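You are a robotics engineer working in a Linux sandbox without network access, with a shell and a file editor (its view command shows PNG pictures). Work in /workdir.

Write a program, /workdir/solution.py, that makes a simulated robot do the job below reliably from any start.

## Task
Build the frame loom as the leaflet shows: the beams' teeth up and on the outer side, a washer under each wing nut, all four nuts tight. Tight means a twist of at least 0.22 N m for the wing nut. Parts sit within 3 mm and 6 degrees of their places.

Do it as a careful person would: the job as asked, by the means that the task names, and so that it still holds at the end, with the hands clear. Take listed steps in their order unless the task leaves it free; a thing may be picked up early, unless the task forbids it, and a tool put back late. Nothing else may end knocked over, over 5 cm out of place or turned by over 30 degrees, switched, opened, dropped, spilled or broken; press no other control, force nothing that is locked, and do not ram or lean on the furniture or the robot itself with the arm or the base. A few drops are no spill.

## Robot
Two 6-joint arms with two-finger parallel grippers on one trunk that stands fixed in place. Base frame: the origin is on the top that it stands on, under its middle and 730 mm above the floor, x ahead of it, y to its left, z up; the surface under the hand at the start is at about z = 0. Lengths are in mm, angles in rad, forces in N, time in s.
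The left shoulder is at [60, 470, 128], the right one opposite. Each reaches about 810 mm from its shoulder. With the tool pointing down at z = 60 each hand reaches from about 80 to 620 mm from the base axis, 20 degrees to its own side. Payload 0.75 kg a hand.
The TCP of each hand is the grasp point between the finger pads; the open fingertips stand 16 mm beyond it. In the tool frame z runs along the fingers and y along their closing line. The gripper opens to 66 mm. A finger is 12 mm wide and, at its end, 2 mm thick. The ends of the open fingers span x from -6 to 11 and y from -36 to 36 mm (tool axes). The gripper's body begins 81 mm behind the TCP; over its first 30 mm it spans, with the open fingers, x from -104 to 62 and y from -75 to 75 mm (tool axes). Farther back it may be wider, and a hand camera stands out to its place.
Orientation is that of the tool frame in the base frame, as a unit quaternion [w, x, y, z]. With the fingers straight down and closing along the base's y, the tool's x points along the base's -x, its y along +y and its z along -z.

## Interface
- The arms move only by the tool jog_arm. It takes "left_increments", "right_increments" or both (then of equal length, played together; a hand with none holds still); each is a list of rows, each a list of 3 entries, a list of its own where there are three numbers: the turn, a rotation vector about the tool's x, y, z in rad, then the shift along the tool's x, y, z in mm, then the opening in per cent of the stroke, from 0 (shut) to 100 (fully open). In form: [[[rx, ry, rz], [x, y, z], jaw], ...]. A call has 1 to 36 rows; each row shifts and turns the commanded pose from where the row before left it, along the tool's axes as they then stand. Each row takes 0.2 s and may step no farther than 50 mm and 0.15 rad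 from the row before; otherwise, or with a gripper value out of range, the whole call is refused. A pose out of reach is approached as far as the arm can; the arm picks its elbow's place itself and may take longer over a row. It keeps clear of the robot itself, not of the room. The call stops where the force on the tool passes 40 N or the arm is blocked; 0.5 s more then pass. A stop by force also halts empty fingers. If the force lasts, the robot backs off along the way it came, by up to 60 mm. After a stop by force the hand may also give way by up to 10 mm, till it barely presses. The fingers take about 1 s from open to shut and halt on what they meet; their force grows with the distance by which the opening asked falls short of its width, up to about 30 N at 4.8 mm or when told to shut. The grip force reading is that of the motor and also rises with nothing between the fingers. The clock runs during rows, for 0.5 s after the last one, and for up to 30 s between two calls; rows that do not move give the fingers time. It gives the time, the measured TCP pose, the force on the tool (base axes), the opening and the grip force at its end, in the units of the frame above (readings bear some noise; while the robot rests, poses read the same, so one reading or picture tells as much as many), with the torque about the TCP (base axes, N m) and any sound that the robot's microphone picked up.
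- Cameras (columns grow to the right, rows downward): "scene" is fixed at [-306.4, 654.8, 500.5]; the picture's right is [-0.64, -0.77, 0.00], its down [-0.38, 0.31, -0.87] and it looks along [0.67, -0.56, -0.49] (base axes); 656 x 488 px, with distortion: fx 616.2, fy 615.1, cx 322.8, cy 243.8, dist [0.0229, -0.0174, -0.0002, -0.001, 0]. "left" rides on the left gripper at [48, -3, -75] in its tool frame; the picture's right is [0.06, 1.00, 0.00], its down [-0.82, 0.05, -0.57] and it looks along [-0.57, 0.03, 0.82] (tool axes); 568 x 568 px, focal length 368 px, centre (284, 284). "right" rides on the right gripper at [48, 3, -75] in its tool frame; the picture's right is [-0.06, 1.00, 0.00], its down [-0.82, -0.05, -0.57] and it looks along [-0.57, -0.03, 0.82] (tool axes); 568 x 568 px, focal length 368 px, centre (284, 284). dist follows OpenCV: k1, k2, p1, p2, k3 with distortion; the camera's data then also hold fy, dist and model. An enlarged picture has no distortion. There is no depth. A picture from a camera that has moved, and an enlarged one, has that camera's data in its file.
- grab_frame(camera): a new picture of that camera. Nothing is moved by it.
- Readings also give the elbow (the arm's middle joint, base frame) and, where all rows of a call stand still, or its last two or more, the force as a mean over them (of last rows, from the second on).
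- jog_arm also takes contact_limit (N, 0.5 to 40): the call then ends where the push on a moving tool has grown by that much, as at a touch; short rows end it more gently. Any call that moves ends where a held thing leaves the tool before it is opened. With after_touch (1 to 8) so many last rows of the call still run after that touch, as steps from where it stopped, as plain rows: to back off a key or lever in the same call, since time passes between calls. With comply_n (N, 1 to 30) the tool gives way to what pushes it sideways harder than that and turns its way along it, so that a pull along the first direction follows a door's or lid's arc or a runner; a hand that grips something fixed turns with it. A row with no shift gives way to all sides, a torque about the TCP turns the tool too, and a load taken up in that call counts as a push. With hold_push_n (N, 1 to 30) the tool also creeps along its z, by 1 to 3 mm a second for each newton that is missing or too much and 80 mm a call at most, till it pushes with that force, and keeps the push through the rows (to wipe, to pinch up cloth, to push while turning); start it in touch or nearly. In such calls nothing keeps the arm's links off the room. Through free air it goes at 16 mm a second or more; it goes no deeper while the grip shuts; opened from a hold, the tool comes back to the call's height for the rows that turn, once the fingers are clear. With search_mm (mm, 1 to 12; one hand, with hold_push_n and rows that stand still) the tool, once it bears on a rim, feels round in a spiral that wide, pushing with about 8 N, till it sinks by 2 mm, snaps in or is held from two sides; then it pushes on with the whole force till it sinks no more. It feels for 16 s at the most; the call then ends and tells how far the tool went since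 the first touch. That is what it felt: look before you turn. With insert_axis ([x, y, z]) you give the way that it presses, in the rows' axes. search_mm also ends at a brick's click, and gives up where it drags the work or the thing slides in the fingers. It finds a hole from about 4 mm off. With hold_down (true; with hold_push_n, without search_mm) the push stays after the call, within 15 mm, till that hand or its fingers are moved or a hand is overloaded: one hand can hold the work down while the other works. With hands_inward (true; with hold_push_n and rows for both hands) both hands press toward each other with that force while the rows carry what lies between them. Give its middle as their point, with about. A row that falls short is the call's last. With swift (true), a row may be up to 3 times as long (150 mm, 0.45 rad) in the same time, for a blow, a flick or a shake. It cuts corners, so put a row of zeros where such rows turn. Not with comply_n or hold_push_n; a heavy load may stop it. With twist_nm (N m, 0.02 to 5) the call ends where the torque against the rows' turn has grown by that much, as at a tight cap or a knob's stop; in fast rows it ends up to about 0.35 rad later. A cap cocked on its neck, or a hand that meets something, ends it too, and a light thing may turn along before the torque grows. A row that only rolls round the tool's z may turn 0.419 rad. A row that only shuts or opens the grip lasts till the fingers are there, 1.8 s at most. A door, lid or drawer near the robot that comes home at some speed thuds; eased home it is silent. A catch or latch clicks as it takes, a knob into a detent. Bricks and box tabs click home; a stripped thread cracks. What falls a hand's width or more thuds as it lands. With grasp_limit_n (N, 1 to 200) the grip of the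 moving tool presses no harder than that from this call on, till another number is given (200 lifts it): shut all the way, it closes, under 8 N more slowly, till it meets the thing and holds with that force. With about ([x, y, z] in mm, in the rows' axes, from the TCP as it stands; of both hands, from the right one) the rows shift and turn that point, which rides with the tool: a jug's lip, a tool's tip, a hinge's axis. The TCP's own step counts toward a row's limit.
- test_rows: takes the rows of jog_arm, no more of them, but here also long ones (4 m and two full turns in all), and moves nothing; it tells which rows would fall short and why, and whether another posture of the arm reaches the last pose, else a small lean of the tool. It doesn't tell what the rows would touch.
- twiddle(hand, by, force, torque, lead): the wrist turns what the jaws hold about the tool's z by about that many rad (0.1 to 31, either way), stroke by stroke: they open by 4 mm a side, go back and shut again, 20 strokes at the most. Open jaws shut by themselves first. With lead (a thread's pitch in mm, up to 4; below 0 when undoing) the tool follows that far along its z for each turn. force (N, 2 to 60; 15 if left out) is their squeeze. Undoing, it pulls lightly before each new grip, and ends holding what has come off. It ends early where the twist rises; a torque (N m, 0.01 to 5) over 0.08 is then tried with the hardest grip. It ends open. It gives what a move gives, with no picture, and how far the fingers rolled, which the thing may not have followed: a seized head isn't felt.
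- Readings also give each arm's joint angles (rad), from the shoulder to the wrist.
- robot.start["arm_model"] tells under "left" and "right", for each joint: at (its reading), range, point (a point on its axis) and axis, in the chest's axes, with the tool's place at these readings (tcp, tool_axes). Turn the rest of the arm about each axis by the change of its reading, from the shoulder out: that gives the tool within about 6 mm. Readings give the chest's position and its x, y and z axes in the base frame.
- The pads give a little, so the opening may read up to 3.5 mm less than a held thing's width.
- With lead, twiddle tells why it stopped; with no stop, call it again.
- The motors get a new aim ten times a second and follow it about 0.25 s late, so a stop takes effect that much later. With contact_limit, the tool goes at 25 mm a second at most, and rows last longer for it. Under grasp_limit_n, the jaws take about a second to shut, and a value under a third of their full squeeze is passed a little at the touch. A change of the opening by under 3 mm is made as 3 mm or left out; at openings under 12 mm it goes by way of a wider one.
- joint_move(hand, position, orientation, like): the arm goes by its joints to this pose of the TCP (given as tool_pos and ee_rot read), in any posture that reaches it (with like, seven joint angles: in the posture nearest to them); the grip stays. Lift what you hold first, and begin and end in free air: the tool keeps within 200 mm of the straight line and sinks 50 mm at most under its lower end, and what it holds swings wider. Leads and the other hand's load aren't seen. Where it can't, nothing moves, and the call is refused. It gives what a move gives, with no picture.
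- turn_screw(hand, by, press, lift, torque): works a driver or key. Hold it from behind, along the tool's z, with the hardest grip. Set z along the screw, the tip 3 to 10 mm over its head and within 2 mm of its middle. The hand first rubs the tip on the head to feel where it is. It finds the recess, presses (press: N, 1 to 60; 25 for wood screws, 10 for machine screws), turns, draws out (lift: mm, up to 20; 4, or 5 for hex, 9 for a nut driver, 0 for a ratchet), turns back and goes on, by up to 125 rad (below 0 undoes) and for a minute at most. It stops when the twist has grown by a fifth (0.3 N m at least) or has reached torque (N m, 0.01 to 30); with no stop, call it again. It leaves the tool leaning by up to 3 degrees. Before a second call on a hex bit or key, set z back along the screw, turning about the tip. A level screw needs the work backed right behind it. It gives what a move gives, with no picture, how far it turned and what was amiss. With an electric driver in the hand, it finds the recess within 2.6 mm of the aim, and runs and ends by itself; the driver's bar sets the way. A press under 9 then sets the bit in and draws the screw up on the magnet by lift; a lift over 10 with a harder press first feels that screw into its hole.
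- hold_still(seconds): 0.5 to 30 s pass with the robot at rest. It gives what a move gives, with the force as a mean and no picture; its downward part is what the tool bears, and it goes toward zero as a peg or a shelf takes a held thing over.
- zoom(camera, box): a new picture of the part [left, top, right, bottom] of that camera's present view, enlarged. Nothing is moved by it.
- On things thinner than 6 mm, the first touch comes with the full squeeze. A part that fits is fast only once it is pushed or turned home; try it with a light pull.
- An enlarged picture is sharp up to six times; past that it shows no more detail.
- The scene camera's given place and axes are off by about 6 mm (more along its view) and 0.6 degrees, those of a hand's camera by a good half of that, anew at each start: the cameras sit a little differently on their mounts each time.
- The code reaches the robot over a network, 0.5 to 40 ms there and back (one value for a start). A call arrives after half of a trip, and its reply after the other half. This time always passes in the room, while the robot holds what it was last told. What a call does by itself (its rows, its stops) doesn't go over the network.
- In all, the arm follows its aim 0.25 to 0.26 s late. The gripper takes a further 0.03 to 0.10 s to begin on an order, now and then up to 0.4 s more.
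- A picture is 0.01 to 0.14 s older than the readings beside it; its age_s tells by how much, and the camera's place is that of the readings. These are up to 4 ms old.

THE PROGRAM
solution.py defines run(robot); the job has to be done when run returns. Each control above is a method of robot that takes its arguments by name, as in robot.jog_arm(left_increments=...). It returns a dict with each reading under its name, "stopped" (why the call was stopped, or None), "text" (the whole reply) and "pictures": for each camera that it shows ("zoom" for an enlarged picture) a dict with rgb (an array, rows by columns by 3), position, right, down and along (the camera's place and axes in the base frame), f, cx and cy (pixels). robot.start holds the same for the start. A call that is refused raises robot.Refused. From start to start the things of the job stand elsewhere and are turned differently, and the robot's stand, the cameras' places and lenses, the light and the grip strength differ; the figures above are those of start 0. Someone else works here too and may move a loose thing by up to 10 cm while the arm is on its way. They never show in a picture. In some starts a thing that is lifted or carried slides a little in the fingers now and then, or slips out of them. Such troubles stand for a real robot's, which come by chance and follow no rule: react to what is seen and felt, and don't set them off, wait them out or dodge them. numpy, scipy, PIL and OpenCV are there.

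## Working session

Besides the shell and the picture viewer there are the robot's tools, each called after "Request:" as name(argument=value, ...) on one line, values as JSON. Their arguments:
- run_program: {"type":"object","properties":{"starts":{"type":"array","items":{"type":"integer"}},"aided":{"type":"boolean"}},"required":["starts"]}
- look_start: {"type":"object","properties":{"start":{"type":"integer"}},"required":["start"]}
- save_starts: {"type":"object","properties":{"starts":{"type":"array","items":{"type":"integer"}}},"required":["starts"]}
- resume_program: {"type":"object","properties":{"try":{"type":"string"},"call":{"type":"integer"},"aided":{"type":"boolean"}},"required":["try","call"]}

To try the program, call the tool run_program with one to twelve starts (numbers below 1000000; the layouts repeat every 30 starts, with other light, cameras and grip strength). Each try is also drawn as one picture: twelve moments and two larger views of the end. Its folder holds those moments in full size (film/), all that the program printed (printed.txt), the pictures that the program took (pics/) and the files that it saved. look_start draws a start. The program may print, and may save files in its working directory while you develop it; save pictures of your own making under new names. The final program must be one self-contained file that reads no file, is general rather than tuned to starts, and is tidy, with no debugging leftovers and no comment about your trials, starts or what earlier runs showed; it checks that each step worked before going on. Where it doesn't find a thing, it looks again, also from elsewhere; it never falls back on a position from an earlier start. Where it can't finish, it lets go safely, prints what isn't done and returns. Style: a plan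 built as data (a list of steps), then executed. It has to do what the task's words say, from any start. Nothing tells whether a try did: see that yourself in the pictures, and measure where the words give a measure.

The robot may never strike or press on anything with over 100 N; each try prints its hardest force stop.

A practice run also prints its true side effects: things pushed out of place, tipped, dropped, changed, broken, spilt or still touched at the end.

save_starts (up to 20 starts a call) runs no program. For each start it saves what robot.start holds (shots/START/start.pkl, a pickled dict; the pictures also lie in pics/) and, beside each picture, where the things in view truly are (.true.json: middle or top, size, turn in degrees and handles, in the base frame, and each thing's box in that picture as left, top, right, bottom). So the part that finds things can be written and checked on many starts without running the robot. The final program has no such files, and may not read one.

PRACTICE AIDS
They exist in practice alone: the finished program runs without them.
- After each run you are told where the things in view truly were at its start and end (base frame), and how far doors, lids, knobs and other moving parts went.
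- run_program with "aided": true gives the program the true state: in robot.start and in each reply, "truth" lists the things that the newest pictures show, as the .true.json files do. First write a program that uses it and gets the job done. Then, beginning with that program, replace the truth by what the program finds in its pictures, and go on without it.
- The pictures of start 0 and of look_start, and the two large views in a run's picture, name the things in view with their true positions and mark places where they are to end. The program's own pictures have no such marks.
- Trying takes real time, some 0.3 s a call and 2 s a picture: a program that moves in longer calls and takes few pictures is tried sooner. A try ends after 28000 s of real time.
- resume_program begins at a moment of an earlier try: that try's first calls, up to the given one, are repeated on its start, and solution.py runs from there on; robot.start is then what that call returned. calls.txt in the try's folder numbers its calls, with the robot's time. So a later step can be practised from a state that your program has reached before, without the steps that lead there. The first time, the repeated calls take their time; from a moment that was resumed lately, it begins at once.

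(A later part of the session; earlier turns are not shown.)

```bash
cd /workdir; cat src/40_arm.py; cat src/50_bench.py
```

```text
# ---------------------------------------------------------------- arms

LIMITS = np.array([[-2.5, -1.6, 0.5, -1.9, 0.12, -3.0], [2.5, 1.2, 3.0, 1.9, 2.15, 3.0]])
LINKS = [(0, 0, 0), (0, 0, 0), (59.55, 0, 300), (0, 0, 200), (0, 0, 100), (0, 0, 199.8)]
UPPER, FORE, HAND = np.hypot(59.55, 300), 300.0, 199.8
STROKE = 66.0
# how far off the base, the joint zeros, the camera mount and the sag of three joints may be
DOUBTS = np.r_[6, 6, 3, 0.012, 0.012, 0.02, rad([2, 2, 2, 4, 3, 4]), 4, 4, 4, [0.006] * 3, [0.01] * 3]


class Stopped(Exception):
    """A move ended before its last row."""


def chain(q):
    """The joints' poses, from the shoulder; the last one is the tool's."""
    R, p, joints = np.eye(3), np.zeros(3), []
    for angle, link, turn in zip(q, LINKS, (rot_z, rot_y, rot_y, rot_z, rot_y, rot_z)):
        p = p + R @ link
        R = R @ turn(angle)
        joints.append(pose(R, p))
    return joints


def forward(q):
    return chain(q)[-1]


def sagging(q):
    """How the joints give under the arm's weight, for each of the three sag figures."""
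    fore = np.sin(q[1] + q[2])
    return np.eye(6)[:, [1, 2, 4]] * [(np.sin(q[1] + 0.2) + fore) / 2, fore, np.sin(q[1] + q[2] + q[4])]


def backward(T):
    """The joint angles for a pose of the tool; beyond reach the elbow is straight."""
    x, y, z = T[:3, 3] - HAND * T[:3, 2]
    cosine = np.clip((x * x + y * y + z * z - UPPER ** 2 - FORE ** 2) / (2 * UPPER * FORE), -1, 1)
    bend, kink = np.arccos(cosine), np.arctan2(LINKS[2][0], LINKS[2][2])
    waist = np.arctan2(y, x)
    lean = np.arctan2(np.hypot(x, y), z) - np.arctan2(FORE * np.sin(bend), UPPER + FORE * cosine) - kink
    M = (rot_z(waist) @ rot_y(lean + bend + kink)).T @ T[:3, :3]
    return np.array([waist, lean, bend + kink, np.arctan2(M[1, 2], M[0, 2]),
                     np.arccos(np.clip(M[2, 2], -1, 1)), np.arctan2(M[2, 1], -M[2, 0])])


def from_quaternion(wxyz):
    w, v = wxyz[0], np.array(wxyz[1:])
    return rot(unit(v) * 2 * np.arctan2(norm(v), w))


def camera_pose(picture):
    u, _, v = np.linalg.svd(np.array([picture['right'], picture['down'], picture['along']]).T)
    return pose(u @ v, picture['position'])


def turning(axes, centres, point):
    return np.c_[np.cross(axes, point - centres), axes].T


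def between(A, B, pace, turn=0.12):
    """Poses along the straight way from A to B."""
    step = gap(A, B)
    n = int(max(1, np.ceil(norm(step[:3]) / pace), np.ceil(norm(step[3:]) / turn)))
    return [nudge(A, step * i / n) for i in range(1, n + 1)]


def joint_steps(a, b, pace):
    """Joint angles from a to b, so that the tool moves by about pace at a time."""
    n = int(max(norm(forward(a)[:3, 3] - forward(b)[:3, 3]) / pace, abs(b - a).max() * 280 / pace)) + 1
    return [a + (b - a) * i / n for i in range(1, n + 1)]


class Arm:
    """Moves one arm. Poses are true ones, as far as the calibration in self.errors tells."""

    def __init__(self, robot, side):
        self.robot, self.side = robot, side
        start = robot.start
        self.shoulder = shift(*np.add(start['arm_model'][side]['point'][1], start['chest position']))
        hand = 1 if side == 'left' else -1
        self.given_mount = pose(rot_z(rad(90 - 3.43 * hand)) @ rot_x(rad(-35.07)), (48, -2.88 * hand, -74.7))
        self.errors, self.calibrated, self.skews, self.grey = np.zeros(len(DOUBTS)), False, [], None
        self.lens = {key: start['pictures'][side][key] for key in ('f', 'cx')}
        self.note(start)
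        self.aim, self.bias, self.way = self.q.copy(), np.zeros(6), np.zeros(6)
        self.jaw, self.held, self.width = STROKE, None, 0.0

    def note(self, reply):
        self.read = pose(from_quaternion(reply[self.side + '_ee_rot']), reply[self.side + '_tool_pos'])
        self.q = self.joints_of(self.read)
        self.opening, self.twist = reply[self.side + '_opening'], -self.read[:3, 2] @ reply[self.side + '_torque']

    def joints_of(self, read):
        return backward(inv(self.shoulder) @ read)

    @property
    def base(self):
        return nudge(self.shoulder, self.errors[:6])

    @property
    def mount(self):
        return nudge(self.given_mount, self.errors[12:18])

    @property
    def T(self):
        return self.tool_at(self.q)

    def offsets(self, q):
        return self.errors[6:12] + sagging(q) @ self.errors[18:]

    def tool_at(self, q):
        return self.base @ forward(q + self.offsets(q))

    def slopes(self, q, point):
        """How each joint shifts and turns what is at this point."""
        joints = self.base @ np.array(chain(q + self.offsets(q)))
        return turning(joints[range(6), :3, [2, 1, 1, 2, 1, 2]], joints[:, :3, 3], point)

    def solve(self, T, slack=0.0):
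        """The joint readings at which the tool truly stands at T, or None; they may be cut short by slack."""
        true = backward(inv(self.base) @ T)
        q = true - self.offsets(true - self.offsets(true))
        q[5] = self.q[5] + wrap(q[5] - self.q[5]) if abs(q[5]) > 3 else q[5]
        return np.clip(q, *LIMITS) if (abs(np.clip(q, *LIMITS) - q) <= slack).all() else None

    @staticmethod
    def friction(q):
        """How far each joint trails its aim while it moves."""
        load = (np.sin(q[1] + 0.2) + np.sin(q[1] + q[2])) / 2
        return rad([0.2, 0.15 + 0.5 * load, 0.33, 0.08, 0.05, 0.25])

    def send(self, aims, jaws, **options):
        """Plays one row for each of the aims, which are joint angles."""
        last, rows = forward(self.aim), []
        for aim, jaw in zip(aims, jaws):
            T = forward(aim)
            for part in between(last, T, 49, 0.148):
                step = inv(last) @ part
                rows.append([rot_log(step[:3, :3]).tolist(), step[:3, 3].tolist(), 100 * jaw / STROKE])
                last = part
        self.aim, self.jaw = aims[-1], jaws[-1]
        self.play(rows, **options)

    def play(self, rows, **options):
        for i in range(0, len(rows), 36):
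            reply = self.robot.jog_arm(**{self.side + '_increments': rows[i:i + 36]}, **options)
            self.note(reply)
            short = [text for key, text in reply.items() if 'out of reach' in key]
            if reply['stopped'] or short:
                self.aim, self.way = self.q.copy(), np.zeros(6)
                raise Stopped(reply['stopped'] or 'the hand fell short in ' + short[0])

    def follow(self, path, jaw=None, learn=True):
        """Runs through joint angles, leading each joint by its friction."""
        before = self.q
        heading, aims = np.zeros(6), []
        for q, last in zip(path, [before] + path[:-1]):
            heading = np.clip(heading + (q - last) / rad(0.06), -1, 1)
            aims.append(q + self.bias + heading * self.friction(q))
        self.way = heading
        self.send(aims, [self.jaw if jaw is None else jaw] * len(aims))
        if learn:
            moved = np.clip((self.q - before) / rad(0.1), -1, 1) if len(path) == 1 else heading
            band = self.friction(self.q)
            lag = self.aim - self.q
            self.bias = np.where(abs(moved) == 1, lag - moved * band,
                                 np.clip(self.bias, lag - 0.7 * band, lag + 0.7 * band)).clip(-0.05, 0.05)

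    def line(self, T, pace=30.0, jaw=None, learn=True):
        path = [self.solve(P, 0.05) for P in between(self.T, T, pace)]
        if any(q is None for q in path):
            raise Stopped('the way leads out of reach')
        self.follow(path, jaw, learn)

    def creep(self, T, point, pace=4.0):
        """A short, exact step of the tool's point: the wrist makes up for big joints that would have to turn back."""
        weights = np.array([1, 1, 0.5, 25, 25, 80])
        miss = gap(self.T @ shift(*point), T @ shift(*point))
        slopes = self.slopes(self.q, apply(self.T, point))
        free, sinking = np.ones(6, bool), np.linalg.solve(slopes, np.eye(6)[2] * miss[2])
        for _ in range(4):
            step = np.linalg.lstsq(slopes * free * weights[:, None], miss * weights, rcond=None)[0] * free
            free[:3] &= ((step * self.way >= 0) | (step * sinking > rad(0.15) ** 2))[:3]
        way = np.where(abs(step) > rad(0.02), np.sign(step), self.way)
        wound = self.aim + (way - self.way) * self.friction(self.q)
        self.way, n = way, int(norm(miss[:3]) / pace) + 1
        self.send([wound + step * min(i, n) / n for i in range(1, n + 3)], [self.jaw] * (n + 2))
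        note('  creep', miss * [1, 1, 1, 57.3, 57.3, 57.3], '->', gap(self.T @ shift(*point), T @ shift(*point)) * [1, 1, 1, 57.3, 57.3, 57.3], 'lag', deg(self.aim - self.q), way.astype(int))

    def swing(self, q, pace=40.0, jaw=None):
        """Goes to the joint angles q with all joints turning evenly."""
        self.follow(joint_steps(self.q, q, pace), jaw)

    def settle(self):
        """Takes the lead off the joints, which would else sink slowly on."""
        self.way = np.zeros(6)
        self.send([np.r_[(self.q + self.bias)[:5], self.aim[5]]], [self.jaw])

    def trim(self, T):
        """Eases the hand toward T, but for its roll, where it works in one place for long."""
        q = self.solve(T)
        if q is not None and norm(apply(T, 16 * EZ) - apply(self.T, 16 * EZ)) > 1:
            self.send([self.aim + 0.6 * (q - self.q) * (np.arange(6) < 5)], [self.jaw])

    def roll(self, angle, pace=0.4, **options):
        """Turns the last joint alone."""
        n = int(abs(angle) / pace) + 1
        self.aim = self.aim + angle * np.eye(6)[5]
        self.play([[[0, 0, angle / n], [0, 0, 0], 100 * self.jaw / STROKE]] * n, **options)

    def rest(self):
        self.send([self.aim], [self.jaw])

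    def grip(self, jaw, **options):
        self.send([self.aim], [jaw], **options)

    def look(self, points=None, rim=0.0):
        """A picture from the hand's camera, enlarged round the points if there are any."""
        if points is None:
            picture = self.robot.grab_frame(camera=self.side)['pictures'][self.side]
        else:
            local = apply(inv(self.T @ self.mount), points)
            at = local[:, :2] / np.maximum(local[:, 2:], 1) * self.lens['f'] + self.lens['cx']
            at = np.clip(at, 0, 2 * self.lens['cx'])
            half = np.ptp(at, axis=0).max() / 2 + 8 + rim * self.lens['f'] / max(60, local[:, 2].mean())
            half = np.clip(half, 50, self.lens['cx'])
            middle = np.clip((at.min(0) + at.max(0)) / 2, half, 2 * self.lens['cx'] - half)
            box = np.r_[middle - half, middle + half].round().astype(int).tolist()
            picture = self.robot.zoom(camera=self.side, box=box)['pictures']['zoom']
        read = camera_pose(picture) @ inv(self.given_mount)
        self.skews.append(read[:3, 3] - self.read[:3, 3])
        view = View(picture, self.grey)
        view.q, view.opening = self.joints_of(shift(*-np.median(self.skews, 0)) @ read), self.opening
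        self.grey = view.grey if self.grey is None else self.grey
        return self.place(view)

    def place(self, view):
        """Gives the view its camera's pose by the present calibration, and masks the fingers."""
        view.tool = self.tool_at(view.q)
        view.T = view.tool @ self.mount
        fingers = view.paint(hand_shape(round(view.opening), False), view.tool) >= 0
        width = int((1.2 if self.calibrated else 7) * view.f / 100) * 2 + 1
        view.blocked = cv2.dilate(fingers.astype(np.uint8), np.ones((width, width))) > 0
        return view


class Sight:
    """A thing's pose as a hand's camera saw it; the thing None stands for that hand's fingertips."""

    def __init__(self, arm, view, thing, T, covariance):
        self.arm, self.q, self.thing, self.seen = arm, view.q, thing, inv(view.T) @ T
        self.weight = np.linalg.inv(np.linalg.cholesky(covariance))

    def miss(self):
        """The weighted miss, and its slopes against the arm's errors."""
        arm = self.arm
        tool = arm.tool_at(self.q) if self.thing else np.eye(4)
        camera = tool @ arm.mount
        seen, target = (camera @ self.seen, self.thing.T) if self.thing else (camera @ self.seen @ PAD, PAD)
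        at = seen[:3, 3]
        swing = arm.slopes(self.q, at) * bool(self.thing)
        slopes = np.c_[np.c_[np.eye(6, 3), turning(np.eye(3), arm.base[:3, 3], at)] * bool(self.thing), swing,
                       np.eye(6, 3) @ tool[:3, :3], turning(tool[:3, :3].T, camera[:3, 3], at), swing @ sagging(self.q)]
        return self.weight @ gap(target, seen), self.weight @ slopes * DOUBTS


def calibrate(sights):
    """Fits the arms' errors, and the places of the things, to all the sights."""
    arms = list(dict.fromkeys(sight.arm for sight in sights))
    things = list(dict.fromkeys(sight.thing for sight in sights if sight.thing))
    n, slide = len(DOUBTS), np.eye(6)[:, [0, 1, 5]] * [50, 50, 0.2]
    for turn in range(6):
        miss, J = np.zeros((len(sights), 6)), np.zeros((len(sights), 6, n * len(arms) + 3 * len(things)))
        for i, sight in enumerate(sights):
            miss[i], J[i, :, n * arms.index(sight.arm):][:, :n] = sight.miss()
            if sight.thing:
                J[i, :, n * len(arms) + 3 * things.index(sight.thing):][:, :3] = -sight.weight @ slide
        J, sizes = J.reshape(miss.size, -1), norm(miss, axis=1)
        trust = 1 / (1 + (turn > 1) * (sizes / max(6, 2.5 * np.median(sizes))) ** 4)
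        x = np.concatenate([arm.errors / DOUBTS for arm in arms] + [np.zeros(3 * len(things))])
        weighted = J.T * np.repeat(trust, 6)
        step = -np.linalg.solve(weighted @ J + np.eye(len(x)), weighted @ miss.ravel() + x)
        for arm, change in zip(arms, step[:n * len(arms)].reshape(-1, n)):
            arm.errors = arm.errors + change * DOUBTS
        for thing, change in zip(things, step[n * len(arms):].reshape(-1, 3)):
            thing.local = nudge(thing.local, slide @ change)
    return sizes


# ---------------------------------------------------------------- what lies on the bench

FLOOR = (90, -330), (610, 520)
BEARERS = BOARD, FRAME, WARP_BEAM, BLOCK


class Thing:
    """A thing whose pose is kept relative to its parent: the table (None), a hand or the frame."""

    def __init__(self, kind, T):
        self.kind, self.shape, self.parent, self.local = kind, kind.shape, None, T
        self.lost, self.tried = False, Counter()

    @property
    def T(self):
        return self.local if self.parent is None else self.parent.T @ self.local

    @property
    def middle(self):
        return apply(self.T, self.shape.middle)

    @property
    def upright(self):
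        return self.T[2, 2] > 0.8

    @property
    def propped(self):
        """Whether a big thing lies other than flat on the table."""
        lift = apply(self.T, self.shape.tips) - apply(settled(self.shape, self.T), self.shape.tips)
        return self.shape.size > 30 and abs(lift[:, 2]).max() > 5

    @property
    def known(self):
        return not (self.lost or getattr(self.parent, 'lost', False))

    def attach(self, parent, T):
        self.parent, self.local = parent, T if parent is None else inv(parent.T) @ T

    def bears(self, point):
        """Whether the point lies on one of the thing's ridges."""
        (x, y, z), (out, half, height) = apply(inv(self.T), point), RIDGES[self.kind]
        return bool(self.upright and abs(abs(x) - out) < 9 and abs(y) < half + 5 and abs(z - height - 1) < 4)

    def footprints(self):
        return [outline_of(apply(self.T, points))
                for points in (self.shape.corners if self.kind is STAND else [self.shape.tips])]


def outline_of(points, rim=0.0):
    """The convex outline of the points on the table, with a rim."""
    around = rim * np.array([rot_z(a)[0, :2] for a in np.arange(8) * np.pi / 4])
    return cv2.convexHull((points[:, None, :2] + around).reshape(-1, 2).astype(np.float32))[:, 0]


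def levelled(T):
    return flat(T[0, 3], T[1, 3], yaw_of(T))


def squared(T):
    """The orientation of T, turned the least so that its steepest axis is plumb."""
    steepest = T[:3, np.argmax(abs(T[2, :3]))]
    axis = np.cross(steepest * np.sign(steepest[2]), EZ)
    return rot(unit(axis) * np.arcsin(norm(axis))) @ T[:3, :3]


def settled(shape, T):
    return grounded(shape, pose(squared(T), T[:3, 3]))


class Bench:
    """Finds the things and keeps track of them."""

    def __init__(self):
        self.things, self.sights = [Thing(STAND, np.eye(4))], []

    def all(self, kind):
        return [thing for thing in self.things if thing.kind is kind]

    def missing(self, kind):
        return kind.count - sum(not thing.lost for thing in self.all(kind))

    def blockers(self, but):
        return [(thing.shape, thing.T) for thing in self.things if thing is not but and thing.known]

    def floor_plan(self, skip, reserved):
        """A function that tells how far points are from the things, the reserved outlines and the border."""
        corner, free = np.array(FLOOR[0]), np.zeros(np.ptp(FLOOR, axis=0)[::-1] // 2, np.uint8)
        free[1:-1, 1:-1] = 1
        for outline in [o for thing in self.things if thing is not skip for o in thing.footprints()] + list(reserved):
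            cv2.fillConvexPoly(free, ((outline - corner) / 2).round().astype(np.int32), 0)
        distances = 2 * cv2.distanceTransform(free, cv2.DIST_L2, 5)

        def spare(points):
            i = np.clip((points[..., :2] - corner) / 2, 0, np.array(free.shape[::-1]) - 1).round().astype(int)
            return distances[i[..., 1], i[..., 0]]

        return spare

    def clearance(self, shape, T, skip=(), most=15.0):
        """How near the shape at T comes to the things, up to most."""
        centre, skin = apply(T, shape.middle), None
        for thing in self.things:
            if thing in skip or norm(thing.middle - centre) > shape.size + thing.shape.size + most:
                continue
            to_thing = inv(thing.T) @ T
            most = thing.shape.distance(apply(to_thing, shape.skin), most)
            most = shape.distance(apply(inv(to_thing), thing.shape.skin), max(most, 0)) if most > 0 else most
            if most <= 0:
                break
        return most

    def unexplained(self, view, but=None, through=(BOARD,)):
        free = ~view.blocked
        for thing in self.things:
            if thing is not but and thing.known and thing.kind not in through:
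                free &= ~view.cover(thing.shape, thing.T, 4 if thing.shape.size > 150 else 2)
        return free

    def level_at(self, kind, view, pixel):
        """The height at which a thing lies that shows at this pixel."""
        levels = [0.0]
        for thing in self.things:
            if kind.shape.size < 50 and thing.known and thing.upright and thing.kind in BEARERS and thing.kind is not kind:
                for corners in thing.shape.corners:
                    top = apply(thing.T, corners)
                    point = view.ground(pixel, top[:, 2].max() + kind.shape.middle[2])
                    if np.ptp(corners, axis=0)[:2].min() > 19 and cv2.pointPolygonTest(outline_of(top), point[:2], False) > 0:
                        levels.append(top[:, 2].max())
            if kind is WASHER and thing.known and thing.kind in RIDGES:
                height = RIDGES[thing.kind][2]
                levels += [height] * thing.bears(view.ground(pixel, height + 1))
        return max(levels)

    def detect(self, view, kind, spreads, free, blockers=()):
        """Fits of the kind to the patches of its colour."""
        free, fits = free.copy(), []
        for _, point in patches(view, kind, free, 0)[:kind.count + 3]:
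            if any(kind.shape.distance(apply(inv(f.T), [point]), 8) < 8 for f in fits):
                continue
            pixel = view.pixels(point)[0]
            level = self.level_at(kind, view, pixel)
            point = view.ground(pixel, level + kind.shape.middle[2])
            tries = [(0.85 ** i, Fit(kind.shape, T, spread(T), [view], kind.shape.size / 10 + 1 + 4 * i, blockers))
                     for T in match(view, kind, point, free, level) for i, spread in enumerate(spreads)]
            for _, f in sorted(tries, key=lambda way: -way[0] * way[1].count * way[1].share)[:1]:
                f.shows, f.fill = filling(view, kind, f.T, free)
                TRACE.append((kind.name, f.share, f.shows, f.fill, f.count, apply(f.T, kind.shape.middle), view, f.T))
                if f.share > 0.5 and f.shows > 0.45 and f.fill > 0.55:
                    fits.append(f)
                    free &= ~view.cover(kind.shape, f.T, 2)
        return fits

    def sight_fingers(self, arm, views):
        """In the mean of many pictures the fingers stand out against an even ground."""
        mean = sum(view.rgb.astype(np.float32) for view in views) / len(views)
        view = View(dict(rgb=mean, f=views[0].f, cx=views[0].c[0] + 0.5, cy=views[0].c[1] + 0.5), arm.grey)
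        view.q, view.opening = views[0].q, views[0].opening
        arm.place(view).blocked[:] = False
        spread = spread_about(view.tool, view.T[:3, 3], 4, 0.4)
        f = Fit(hand_shape(view.opening, False, 0.5), view.tool, spread, [view], 8)
        TRACE.append(('finger', f.share))
        if f.share > 0.7:
            self.sights.append(Sight(arm, view, None, f.T, spread_of(0.1, 0.15, 0.5, 0.5)))
            calibrate(self.sights)
            arm.calibrated = True

    def sight_marks(self, arm, view, kinds):
        """Calibrates the arm further on those big things of which there is only one."""
        def spread(T):
            return spread_about(T, view.T[:3, 3], 8, 4)

        for kind in kinds:
            arm.place(view)
            known = self.all(kind)
            settled = len({id(sight.q) for sight in self.sights if sight.arm is arm and sight.thing}) > 2
            fits = [Fit(kind.shape, thing.T, spread(thing.T), [view], 14) for thing in known]
            fits = [f for f in fits if f.share > 0.6 and f.count > 60]
            if not fits and not (known and settled):
                fits = self.detect(view, kind, [spread], self.unexplained(view, *known))
            for f in fits[:1]:
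                thing = known[0] if known else Thing(kind, levelled(f.T))
                if abs(wrap(yaw_of(f.T) - yaw_of(thing.T))) > np.pi / 2:
                    f.T = f.T @ flat(0, 0, np.pi)
                if norm(gap(f.T, thing.T) / [90, 90, 90, 0.3, 0.3, 0.3]) < 1:
                    floor = spread_about(f.T, view.T[:3, 3], *((0.15, 0.03) if kind is FRAME else (0.4, 0.1)))
                    self.things += [] if known else [thing]
                    self.sights.append(Sight(arm, view, thing, f.T, f.covariance + floor))
                    calibrate(self.sights)
        view.cache.clear()

    def find_leaflet(self, views):
        """The leaflet's foot is a long border between the table and what looks white from everywhere."""
        cells = np.stack(np.meshgrid(np.arange(250, 850, 5.0), np.arange(-450, 600, 5.0), 0), -1)[:, :, 0]
        white, looks = 0, 0.5
        for view in views:
            at = view.pixels(cells)[0].astype(np.float32)
            free = (~view.blocked).astype(np.float32)
            white = white + cv2.remap(view.likeness(PAPER) * free, at, None, cv2.INTER_LINEAR)
            looks = looks + cv2.remap(free, at, None, cv2.INTER_LINEAR)
            view.cache.clear()
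        x, y = np.meshgrid(np.arange(-20, 21) * 5.0, np.arange(-52, 53) * 5.0)
        peaks = []
        for yaw in rad(np.arange(-16, 17, 2)):
            deep, wide = x * np.cos(yaw) + y * np.sin(yaw), abs(y * np.cos(yaw) - x * np.sin(yaw))
            stencil = 2 * ((deep > 0) & (deep < 25) & (wide < 210)) - ((abs(deep) < 25) & (wide < 245))
            score = cv2.matchTemplate((white / looks).astype(np.float32), stencil.astype(np.float32), cv2.TM_CCORR)
            _, best, _, (i, j) = cv2.minMaxLoc(score)
            peaks.append((best / (stencil > 0).sum(), flat(*cells[j + 52, i + 20, :2], yaw)))
        best, T = max(peaks, key=lambda peak: peak[0])
        if best > 0.15:
            foot = apply(T, np.linspace(-210 * EY, 210 * EY, 15))
            views = sorted(views, key=lambda view: (abs(view.pixels(foot)[0] - view.c) > view.c).any(1).sum())[:10]
            f = Fit(LEAFLET.shape, T, spread_of(15, 1, 0.3, 3), views, 15, self.blockers(None))
            self.things.append(Thing(LEAFLET, f.T if f.share > 0.5 else T))
            for view in views:
                view.cache.clear()

    def gather(self, views, through=(BOARD,)):
        """Adds the things that are missing and show in these pictures, also on top of the kinds in through."""
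        for kind, view in product(KINDS, views):
            if self.missing(kind):
                free = self.unexplained(view, through=[other for other in through if other is not kind])
                fallen = kind.shape.size > 30 and any(thing.lost for thing in self.all(kind))
                spreads = [kind.spread, kind.propped] if fallen else [kind.spread]
                for f in self.detect(view, kind, spreads, free, self.blockers(None))[:self.missing(kind)]:
                    if len(self.all(kind)) < kind.count:
                        self.things.append(Thing(kind, f.T))
                    else:
                        lost = [thing for thing in self.all(kind) if thing.lost]
                        thing = min(lost, key=lambda thing: norm(thing.T[:3, 3] - f.T[:3, 3]))
                        note('found', thing, gap(thing.T, f.T))
                        if kind is FRAME:
                            f.T = levelled(f.T) @ flat(0, 0, np.pi * (f.T[:3, 0] @ thing.T[:3, 0] < 0))
                        thing.attach(None, f.T)
                        thing.lost = False
                view.cache.clear()
        for board in self.all(BOARD):
            if sum(apply(inv(board.T), washer.middle)[0] for washer in self.all(WASHER) if self.perch(washer) is board) > 0:
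                board.local = board.local @ flat(0, 0, np.pi)

    def perch(self, thing):
        """The thing on whose ridge this one lies, if it is a washer."""
        if thing.kind is WASHER and thing.parent is None:
            return next((base for base in self.things if base.kind in RIDGES and base.bears(thing.middle)), None)
        return None

    def doubt(self, view):
        """Marks the loose things as lost that ought to show in this picture and do not."""
        for thing in self.things:
            if thing.kind in KINDS and thing.known and thing.parent is None:
                free = self.unexplained(view, thing)
                shows, fill = filling(view, thing.kind, thing.T, free)
                if shows > 0.5 and fill < 0.65:
                    f = Fit(thing.shape, thing.T, thing.kind.spread(thing.T), [view], 8, self.blockers(thing))
                    thing.lost = f.share < 0.4
                    note('doubt', thing, shows, fill, f.share)


TRACE = []
```

```bash
cd /workdir; cat src/60_hands.py
```

```text
# ---------------------------------------------------------------- reaching and looking

# x, y (mirrored for the right arm), z; heading, pitch and roll of the hand in degrees
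HIGH_STATIONS = [(326, 133, 361, 155, 30, 0), (433, 257, 311, -155, 35, 0), (326, 377, 341, -155, 30, 0),
                 (189, 205, 312, -155, 25, 0), (176, 109, 295, 90, 15, 0), (337, 220, 325, 0, 0, 0)]
LOW_STATIONS = [(390, 190, 205, -55, 5, 10), (340, 150, 205, 60, 0, -10), (300, 230, 140, 0, -15, 0),
                (290, 110, 160, 40, 15, 15), (320, 140, 150, -25, -5, -18), (410, 240, 125, 70, 10, 0),
                (410, 230, 125, -75, 10, 0), (250, 130, 125, 20, -20, 0)]
PARKED = (260, 470, 230, 0, 0, 0)


class Trouble(Exception):
    """Something did not go as planned; the step looks again and tries anew."""


def pointing(p, yaw, pitch=0.0, roll=0.0):
    """A pose of the tool with the fingers down; at yaw 0 its camera is on the robot's side."""
    return pose(rot_z(yaw) @ np.diag([-1.0, 1, -1]) @ rot_y(pitch) @ rot_x(roll), p)


def heading(arm, point):
    return np.arctan2(point[1] - arm.shoulder[1, 3], point[0] - arm.shoulder[0, 3])


def station(arm, x, y, z, yaw, pitch, roll):
    side = 1 if arm.side == 'left' else -1
    return pointing((x, side * y, z), heading(arm, (x, side * y)) + side * rad(yaw), rad(pitch), side * rad(roll))


def strain(arm, *poses):
    """How awkward the worst of the poses is for the arm; infinite out of reach."""
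    worst = 0.0
    for q in map(arm.solve, poses):
        if q is None or q[4] < 0.3 or q[2] < 0.6 or abs(q[5]) > 2.9:
            return np.inf
        worst = max(worst, 4 * max(0, 1.1 - q[2]) + max(0, abs(q[5]) - 2.2) + 2 * max(0, 0.7 - q[4]) + 0.5 * abs(q[3]))
    return worst


class Eyes(Bench):
    """Takes the two hands and their cameras round among the things."""

    def __init__(self, robot):
        super().__init__()
        self.robot = robot
        self.left, self.right = self.arms = Arm(robot, 'left'), Arm(robot, 'right')

    def room(self, arm, T, jaw, most):
        """How near the hand at T, and what it holds, come to the other things."""
        most = self.clearance(hand_shape(round(jaw)), T, [arm.held], most)
        return self.clearance(arm.held.shape, T @ arm.held.local, [arm.held], most) if arm.held else most

    def over(self, arm, T, height):
        """Joint angles for T lifted till all of the hand is at this height, and drawn in if need be."""
        low = min([lowest(hand_shape(STROKE), T)] + ([lowest(arm.held.shape, T @ arm.held.local)] if arm.held else []))
        inward = -rot_z(heading(arm, T[:3, 3])) @ EX
        for back in range(0, 200, 15):
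            q = arm.solve(shift(*(back * inward + max(0, height - low) * EZ)) @ T, 0.3)
            if q is not None and q[2] > 0.55:
                return q
        return None

    def travel(self, arm, T, jaw=None):
        """Takes the hand to T, over whatever lies between; the other hand makes way first."""
        if norm(T[:2, 3] - station(arm, *PARKED)[:2, 3]) > 1:
            self.park(self.left if arm is self.right else self.right)
        goal = arm.solve(T)
        widest, routes = max(arm.opening, jaw or 0), []
        middle = station(arm, 340, 250, 190, 0, 0, 0)
        for height, via in ((30, []), (62, []), (85, []), (140, []), (140, [middle]), (220, [middle])):
            stops = [arm.q] + [self.over(arm, P, height) for P in (arm.T, *via, T)] + [goal]
            if all(q is not None for q in stops):
                way = [arm.tool_at(q) for a, b in zip(stops[1:], stops[2:-1]) for q in joint_steps(a, b, 20)]
                room = min(min(self.room(arm, P, widest, 14), lowest(hand_shape(STROKE), P)) for P in way)
                routes.append((room, stops))
                if room >= 14:
                    break
        if not routes:
            raise Trouble('a place is out of reach')
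        room, stops = max(routes, key=lambda route: route[0])
        note('travel', arm.side, T, 'room', room, len(routes))
        for a, b in zip(stops, stops[1:]):
            if abs(a - b).max() > 0.004:
                arm.swing(b, jaw=jaw if a is not stops[0] else None)
        if jaw is not None and arm.jaw != jaw:
            arm.grip(jaw)

    def park(self, arm):
        if norm(arm.T[:2, 3] - station(arm, *PARKED)[:2, 3]) > 60:
            self.travel(arm, station(arm, *PARKED))

    def survey(self):
        """Calibrates both arms on the things while looking round, and finds all the things."""
        views = []
        for arm in self.arms:
            arm.swing(arm.solve(station(arm, *PARKED)), jaw=STROKE)
        for arm, marks in zip(self.arms, ((FRAME, STICK, BAR), (BOARD, FRAME, STICK))):
            own = []
            for stop in HIGH_STATIONS + LOW_STATIONS:
                arm.swing(arm.solve(station(arm, *stop)))
                arm.rest()
                own.append(arm.look())
            arm.swing(arm.solve(station(arm, *PARKED)))
            self.sight_fingers(arm, own)
            for view in own:
                self.sight_marks(arm, view, marks)
            views += [(arm, view) for view in own]
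        views = [arm.place(view) for arm, view in views]
        self.find_leaflet(views)
        self.gather(views)

    def lookouts(self, point):
        """Poses from which a camera sees the table round the point, then those that take in all of it."""
        near = []
        for arm, yaw in product(self.arms, range(-150, 151, 50)):
            T = pointing((0, 0, 0), heading(arm, point) + rad(yaw), rad(20))
            T = shift(point[0], point[1]) @ T @ arm.mount @ shift(z=-270) @ inv(arm.mount)
            if strain(arm, T) < 1.5 and self.room(arm, T, STROKE, 30) >= 30:
                near.append((strain(arm, T) + abs(yaw) / 200, arm, T))
        near = [way[1:] for way in sorted(near, key=lambda way: way[0])]
        return near[:5:2] + [(arm, station(arm, *stop)) for stops in (HIGH_STATIONS, LOW_STATIONS)
                             for arm in self.arms for stop in stops]

    def review(self, arm):
        """Brings what is known up to date with a picture from where the hand is."""
        arm.rest()
        view = arm.look()
        self.doubt(view)
        self.gather([view])
        self.gather([view], BEARERS)

    def search(self, kind):
        """Looks round till all things of the kind are known."""
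        lost = [thing for thing in self.all(kind) if thing.lost]
        for arm, T in self.lookouts(lost[0].middle if lost else (300, 0)):
            if not self.missing(kind):
                return
            if not arm.held:
                self.travel(arm, T, STROKE)
                self.review(arm)
        for thing in lost:
            thing.tried['search'] += thing.lost

    def inspect(self, things):
        """Looks at each of the things anew, from near by."""
        for thing in things:
            arm, T = self.lookouts(thing.middle)[thing.tried[None] % 3]
            thing.tried[None] += 1
            self.travel(arm, T, STROKE)
            self.locate(arm, thing)

    def fit(self, thing, view, guesses, spread, mm):
        """Corrects the thing's pose by a picture; tells whether it was there."""
        f = best_fit(thing.shape, guesses, spread, view, mm, self.blockers(thing))
        note('fit', view, thing, f)
        if f.share < 0.55 or f.count < 30:
            return False
        thing.attach(thing.parent, f.T)
        return True

    def locate(self, arm, thing):
        """Measures a thing that lies under the hand."""
        kind, was = thing.kind, thing.T
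        usual = (3, 4, 5) if thing.propped else (1, 0.3, 5)
        spread = spread_of(4, *{WASHER: (0.1, 0.3, 0.01), NUT: (0.3, 4, 5)}.get(kind, usual))
        arm.rest()
        view, guesses = arm.look(apply(was, thing.shape.tips), 10), [was]
        if kind is NUT:
            level = self.level_at(kind, view, view.pixels(thing.middle)[0])
            guesses = match(view, kind, thing.middle, self.unexplained(view, thing, BEARERS), level) or guesses
        if not self.fit(thing, view, guesses, spread, 5):
            thing.lost = True
            self.review(arm)
            raise Trouble('the %s is not where it was' % kind.name)
        if kind is NUT and thing.T[:3, 0] @ was[:3, 0] < 0:
            thing.local = thing.local @ flat(0, 0, np.pi)
        if thing.T[2, 2] > np.cos(rad(8)) and not thing.propped:
            thing.local = pose(squared(thing.T), thing.T[:3, 3])
        if norm(gap(was, thing.T) / [20, 20, 20, 0.45, 0.45, 0.45]) > 1:
            raise Trouble('the %s does not lie as it seemed to' % kind.name)

    def locate_held(self, arm):
        """Measures how the thing lies in the fingers, in which it may have slid; tells whether it was made out."""
        thing, axes = arm.held, np.kron(np.eye(2), arm.T[:3, :3])
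        deep, roll, spin = {WASHER: (0.15, 1, 0.01), NUT: (2, 3, 5), BLOCK: (2, 0.5, 1)}.get(thing.kind, (2, 0.1, 1))
        tight = axes @ np.diag(np.r_[2, 0.4, deep, rad([roll, 4, spin])] ** 2) @ axes.T
        loose = axes @ np.diag(np.r_[8, 0.6, 4, rad([2 + roll, 15, 2 * spin])] ** 2) @ axes.T

        def glance(rim):
            return arm.look(apply(thing.T, thing.shape.tips), rim)

        if not self.fit(thing, glance(3), [thing.T], tight, 3.5):
            view, was = glance(20), thing.T
            slid = [nudge(was, axes @ np.r_[x, 0, 0, 0, rad(pitch), 0]) for x in (0, -8, 8) for pitch in (0, -20, 20)]
            if thing.kind is NUT:
                pad = apply(inv(was) @ arm.T, PAD[:3, 3])
                slid += [was @ shift(*pad) @ flat(0, 0, rad(turn)) @ shift(*-pad) for turn in (-36, -18, 18, 36)]
            thing.attach(arm, best_fit(thing.shape, slid, loose, view, 9).T)
            if not self.fit(thing, glance(3), [thing.T], loose, 3.5):
                thing.attach(arm, was)
                return False
        note('in hand', thing.local)
        return True


# ---------------------------------------------------------------- picking up and putting down

HOVER = 45.0
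RELAY = np.array([270.0, 0, 0])


class Hold:
    """A way to take a thing: the arm, one of its kind's grips, which way round, and the hand's pitch."""

    def __init__(self, arm, thing, grip, sense, pitch, perched=False):
        self.arm, self.thing, self.grip, self.sense, self.pitch, self.perched = arm, thing, grip, sense, pitch, perched
        self.key, self.jaw = (arm, grip, sense, np.sign(pitch)), grip.width + 14
        T = self.T
        self.cost = strain(arm, T, shift(z=HOVER) @ T) + abs(pitch) * 1.2
        self.rank = self.cost + 0.5 * grip.use + thing.tried[self.key]
        if thing.kind is NUT and not thing.upright:
            touches = apply(thing.T, grip.point + np.outer((-0.5, 0.5), grip.width * grip.axis))
            self.rank += 0.25 * max(0, lowest(thing.shape, thing.T) + 8 - touches[:, 2].min())

    @property
    def press(self):
        """How far the fingertips aim below the ground, to be sure of a washer that lies flat."""
        return 2.6 * (self.thing.kind is WASHER and not self.perched)

    @property
    def T(self):
        thing, place = self.thing, self.thing.T
        across = unit(self.sense * place[:3, :3] @ self.grip.axis * [1, 1, thing.kind is not NUT])
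        down = unit(across * across[2] - EZ)
        R = np.c_[np.cross(across, down), across, down] @ rot_y(self.pitch)
        T = pose(R, apply(place, self.grip.point)) @ inv(self.grip.pad)
        sunk = lowest(thing.shape, place) - lowest(hand_shape(self.grip.width + 4, False), T)
        if thing.kind is WASHER:
            return shift(z=(sunk - self.press) * (not self.perched)) @ T
        return shift(z=sunk + 1 if thing.kind is NUT and not thing.upright else max(0, sunk + 1)) @ T

    @property
    def local(self):
        return inv(self.T) @ self.thing.T


class Hands(Eyes):
    """Carries things from place to place."""

    def holds(self, arms, thing, use, pitches=(0,)):
        """The ways in which the arms reach the thing; the easy ones, and those not yet tried, first."""
        grips = [grip for grip in thing.kind.grips if use in (grip.use, MOVING) and abs(thing.T[2, :3] @ grip.axis) < 0.6]
        base = self.perch(thing)
        if base:
            thing.local, grips = pose(base.T[:3, :3], thing.T[:3, 3]), grips[:1]
        ways = [Hold(arm, thing, grip, sense, rad(pitch), bool(base))
                for grip, arm, sense, pitch in product(grips, arms, (1, -1), pitches)]
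        return sorted((hold for hold in ways if hold.cost < np.inf), key=lambda hold: hold.rank)

    def admits(self, T, jaw, width, skip):
        """Whether there is room for the hand to come down to T and shut there."""
        hand = hand_shape(round(jaw))
        return apply(T, hand.tips)[hand.tips[:, 2] < -60, 2].min() > 8 and all(
            self.clearance(shape, shift(z=up) @ T, skip, 3) > 1.5
            for shape, up in ((hand, 2), (hand_shape(width), 2), (hand, 20), (hand, HOVER)))

    def fits_in(self, hold, skip=()):
        """Whether there is room for the hold, with the fingers opened a little less if need be."""
        for spare in (14, 9, 6):
            hold.jaw = hold.grip.width + spare
            if self.admits(shift(z=hold.press) @ hold.T, hold.jaw, hold.grip.width, [hold.thing, *skip]):
                return True
        return False

    def lower(self, arm, T, last=(6, 2, 0)):
        """Comes down on T in shorter and shorter steps, each of which corrects the one before."""
        arm.line(shift(z=13) @ T, 15)
        for up in last:
            arm.creep(shift(z=up) @ T, TIP)

    def align(self, arm, T, last, points, aside, up=np.inf):
        """Comes down on T, anew while these points of the hand end too far aside, or too high or low."""
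        for tried in range(4):
            if tried:
                arm.line(shift(z=21) @ T, 10)
            self.lower(arm, T, last)
            miss = apply(arm.T, points) - apply(T, points) - last[-1] * EZ
            note('ALIGN', norm(miss[:, :2], axis=1).max(), miss[:, 2].mean())
            if norm(miss[:, :2], axis=1).max() < aside and abs(miss[:, 2].mean()) < up:
                break

    def pick(self, hold):
        arm, thing, width = hold.arm, hold.thing, hold.grip.width
        self.travel(arm, shift(z=HOVER) @ hold.T, min(STROKE, width + 30))
        self.locate(arm, thing)
        thing.tried[hold.key] += 1
        if strain(arm, hold.T) == np.inf or not self.fits_in(hold):
            raise Trouble('there is no room to take the %s' % thing.kind.name)
        arm.line(shift(z=27) @ hold.T, jaw=hold.jaw)
        self.align(arm, hold.T, (6, 2, 0), [TIP], 2.5, 1.5 if hold.perched else np.inf)
        note('grip error', inv(hold.T) @ arm.T)
        arm.grip(0)
        note('opening', arm.opening, width)
        if not width - 4.5 < arm.opening < width + 1.5:
            arm.grip(hold.jaw)
            arm.line(shift(z=HOVER) @ arm.T)
            raise Trouble('the fingers missed the %s' % thing.kind.name)
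        local = inv(arm.T) @ thing.T
        point, across = apply(local, hold.grip.point), local[:3, :3] @ hold.grip.axis
        turn = np.cross(across, EY) * np.sign(across[1]) * (thing.kind is not NUT)
        thing.parent, thing.local = arm, pose(rot(turn), point * [1, 0, 1]) @ shift(*-point) @ local
        arm.held, arm.width = thing, arm.opening

    def release(self, arm, parent=None, spare=12):
        thing, arm.held = arm.held, None
        thing.attach(parent, thing.T)
        arm.settle()
        arm.grip(min(STROKE, arm.opening + spare))
        arm.line(shift(z=HOVER) @ arm.T, 20)

    def put(self, arm, place, base=None):
        """Sets what the hand holds down at this pose, on the table or on base."""
        thing = arm.held
        self.travel(arm, shift(z=22) @ place @ inv(thing.local))
        arm.rest()
        self.locate_held(arm)
        if base:
            on_base = inv(base.T) @ place
            self.locate(arm, base)
            place = base.T @ on_base
            self.align(arm, place @ inv(thing.local), (6, 2, -0.5), [TIP], 1.1, 1.8)
        else:
            T = place @ inv(thing.local)
            self.lower(arm, shift(z=max(0, -lowest(hand_shape(round(arm.width)), T)) - 1.2) @ T, (4, 0))
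        self.release(arm)
        thing.attach(None, place if base else settled(thing.shape, thing.T))

    def berths(self, thing, attitude, near, reserved):
        """Free places for the thing in this attitude, at any yaw; those near the point and with much room first."""
        spare, shape = self.floor_plan(thing, reserved), thing.shape
        cells = np.stack(np.meshgrid(*[np.arange(*span, 12.0) for span in np.transpose(FLOOR)], 0), -1).reshape(-1, 3)
        cells = cells[spare(cells) > 20]
        places = []
        for turn in range(-180, 180, 30):
            rest = grounded(shape, pose(rot_z(rad(turn)) @ attitude) @ shift(*-shape.middle))
            room = spare(cells[:, None] + apply(rest, shape.skin[::len(shape.skin) // 60 + 1])).min(1)
            cost = norm((cells - near)[:, :2], axis=1) + 3 * np.maximum(0, 28 - room) + abs(turn) / 6
            places += [(cost[i], cells[i], rest) for i in np.nonzero(room > 13)[0]]
        for _, cell, rest in sorted(places, key=lambda place: place[0])[:900]:
            yield shift(*cell) @ rest

    def berth(self, arm, thing, local, width, attitude, near, wanted, reserved=()):
        """The best of the berths at which the arm can set the thing down, held so, and which is wanted."""
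        for place in self.berths(thing, attitude, near, reserved):
            T = place @ inv(local)
            if strain(arm, T, shift(z=HOVER) @ T) < 1.2:
                if wanted(Thing(thing.kind, settled(thing.shape, place))) and self.admits(T, width + 12, width, [thing]):
                    return place
        return None

    def move(self, thing, near, wanted, reserved=()):
        """Takes the thing to a berth near the point; tells whether there was a way."""
        for hold in self.holds(self.arms, thing, MOVING, (0, -20, 20, -36, 36)):
            if hold.cost < 3.5 and self.fits_in(hold):
                place = self.berth(hold.arm, thing, hold.local, hold.grip.width, squared(thing.T), near, wanted, reserved)
                if place is not None:
                    note('MOVE', thing, hold.arm.side, thing.middle, '->', place)
                    self.pick(hold)
                    self.put(hold.arm, place)
                    return True
        return False

    def slants(self, thing, skip=()):
        """Holds of a thing on its side by which it can be stood up, each with the attitude that it then gets."""
        ways = self.holds(self.arms, thing, TURNING, (-36, -29, 29, 36))
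        for hold in sorted(ways, key=lambda hold: hold.rank - abs(hold.pitch) * 3):
            R = (pointing((0, 0, 0), 0) @ hold.local)[:3, :3]
            R = rot(unit(np.cross(R[:, 2], EZ)) * min(np.arccos(R[2, 2]), rad(38))) @ R
            if hold.cost < 2.2 and R[2, 2] > np.cos(rad(26 if thing.kind is NUT else 20)) and self.fits_in(hold, skip):
                yield hold, R

    def stand_up(self, thing, near, wanted):
        """Sets a thing that lies on its side upright near the point; tells whether there was a way."""
        for hold, attitude in self.slants(thing):
            place = self.berth(hold.arm, thing, hold.local, hold.grip.width, attitude, near, wanted)
            if place is not None:
                note('STAND', thing, hold.arm.side, deg(hold.pitch), deg(np.arccos(attitude[2, 2])), 'grip', thing.kind.grips.index(hold.grip), apply(thing.T, hold.grip.point), '->', place)
                self.pick(hold)
                self.put(hold.arm, place)
                return True
        return False

    def ways_out(self, thing):
        """Shifts by which the thing slides freely to where it can be taken, short ones first, and where it ends."""
        def room(step, up):
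            return self.clearance(thing.shape, shift(*step + up * EZ) @ thing.T, [thing], 2)

        least = room(np.zeros(3), 2) - 0.7
        for far, angle in product((20, 35, 50, 70), range(0, 360, 30)):
            step = far * rot_z(rad(angle + 13 * thing.tried[None]))[:, 0]
            if all(room(step * part, 2) > least for part in np.linspace(0, 1, far // 4)):
                there = Thing(thing.kind, shift(*step) @ thing.T)
                if room(step, -2) > 0:
                    there.local = settled(thing.shape, there.T)
                if any(self.fits_in(hold, [thing]) for hold in self.holds(self.arms, there, MOVING) if hold.cost < 1.5):
                    yield step, there.T

    def drag(self, thing):
        """Draws a small thing out of a tight place, with shut fingers on top of it; tells whether there was a way."""
        def touch(R, aside):
            T = pose(R, apply(thing.T, thing.kind.grips[0].point) + aside + 20 * EZ) @ shift(*-TIP)
            while thing.shape.distance(apply(inv(thing.T) @ T, tips), 1) > 0.2 and apply(T, TIP)[2] > 0:
                T = shift(z=-0.3) @ T
            return T

        tips = np.array([(x, y, 16) for x in np.linspace(-1.9, 8.2, 7) for y in (-3, 3)])
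        for step, end in islice(self.ways_out(thing), 8):
            for pitch, aside, arm, yaw in product((0, -20, 20), (0, 4.5), self.arms, range(0, 360, 30)):
                R = pointing((0, 0, 0), heading(arm, thing.middle) + rad(yaw), rad(pitch))[:3, :3]
                if strain(arm, *(pose(R, thing.middle + s) for s in (0, step, HOVER * EZ))) < 1.2:
                    T = touch(R, aside * unit(step))
                    if all(self.admits(shift(*step * part) @ T, 5, 5, [thing]) for part in (0, 0.3, 0.6, 1)):
                        note('DRAG', thing, arm.side, thing.middle, step)
                        self.travel(arm, shift(z=HOVER) @ T, 50)
                        self.locate(arm, thing)
                        T = shift(z=-2.5) @ touch(R, aside * unit(step))
                        arm.grip(5)
                        self.lower(arm, T)
                        arm.line(shift(*step) @ T, 4, learn=False)
                        arm.line(shift(z=HOVER) @ arm.T, 20)
                        thing.local = end
                        return True
        return False

    def set_aside(self, arm, near):
        thing = arm.held
        for attitude in squared(thing.T), (pointing((0, 0, 0), 0) @ thing.local)[:3, :3]:
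            place = self.berth(arm, thing, thing.local, round(arm.width), attitude, near, lambda _: True)
            if place is not None:
                return self.put(arm, place)
        raise Trouble('there is no room to set the %s down' % thing.kind.name)

    def empty(self, arm):
        """Lifts the hand clear after a mishap, and sets down what it may still hold."""
        thing = arm.held
        arm.settle()
        if thing and (thing.kind is FRAME or abs(arm.opening - arm.width) > 5):
            thing.attach(None, grounded(thing.shape, thing.T))
            arm.held, thing.lost = None, True
        if not arm.held:
            arm.grip(np.clip(arm.opening + 12, 26, STROKE))
        above = self.over(arm, arm.T, min(lowest(hand_shape(STROKE), arm.T) + 40, 75))
        arm.swing(arm.q - 0.15 * np.eye(6)[1] if above is None else above, 15)
        if arm.held:
            self.set_aside(arm, thing.middle)
```

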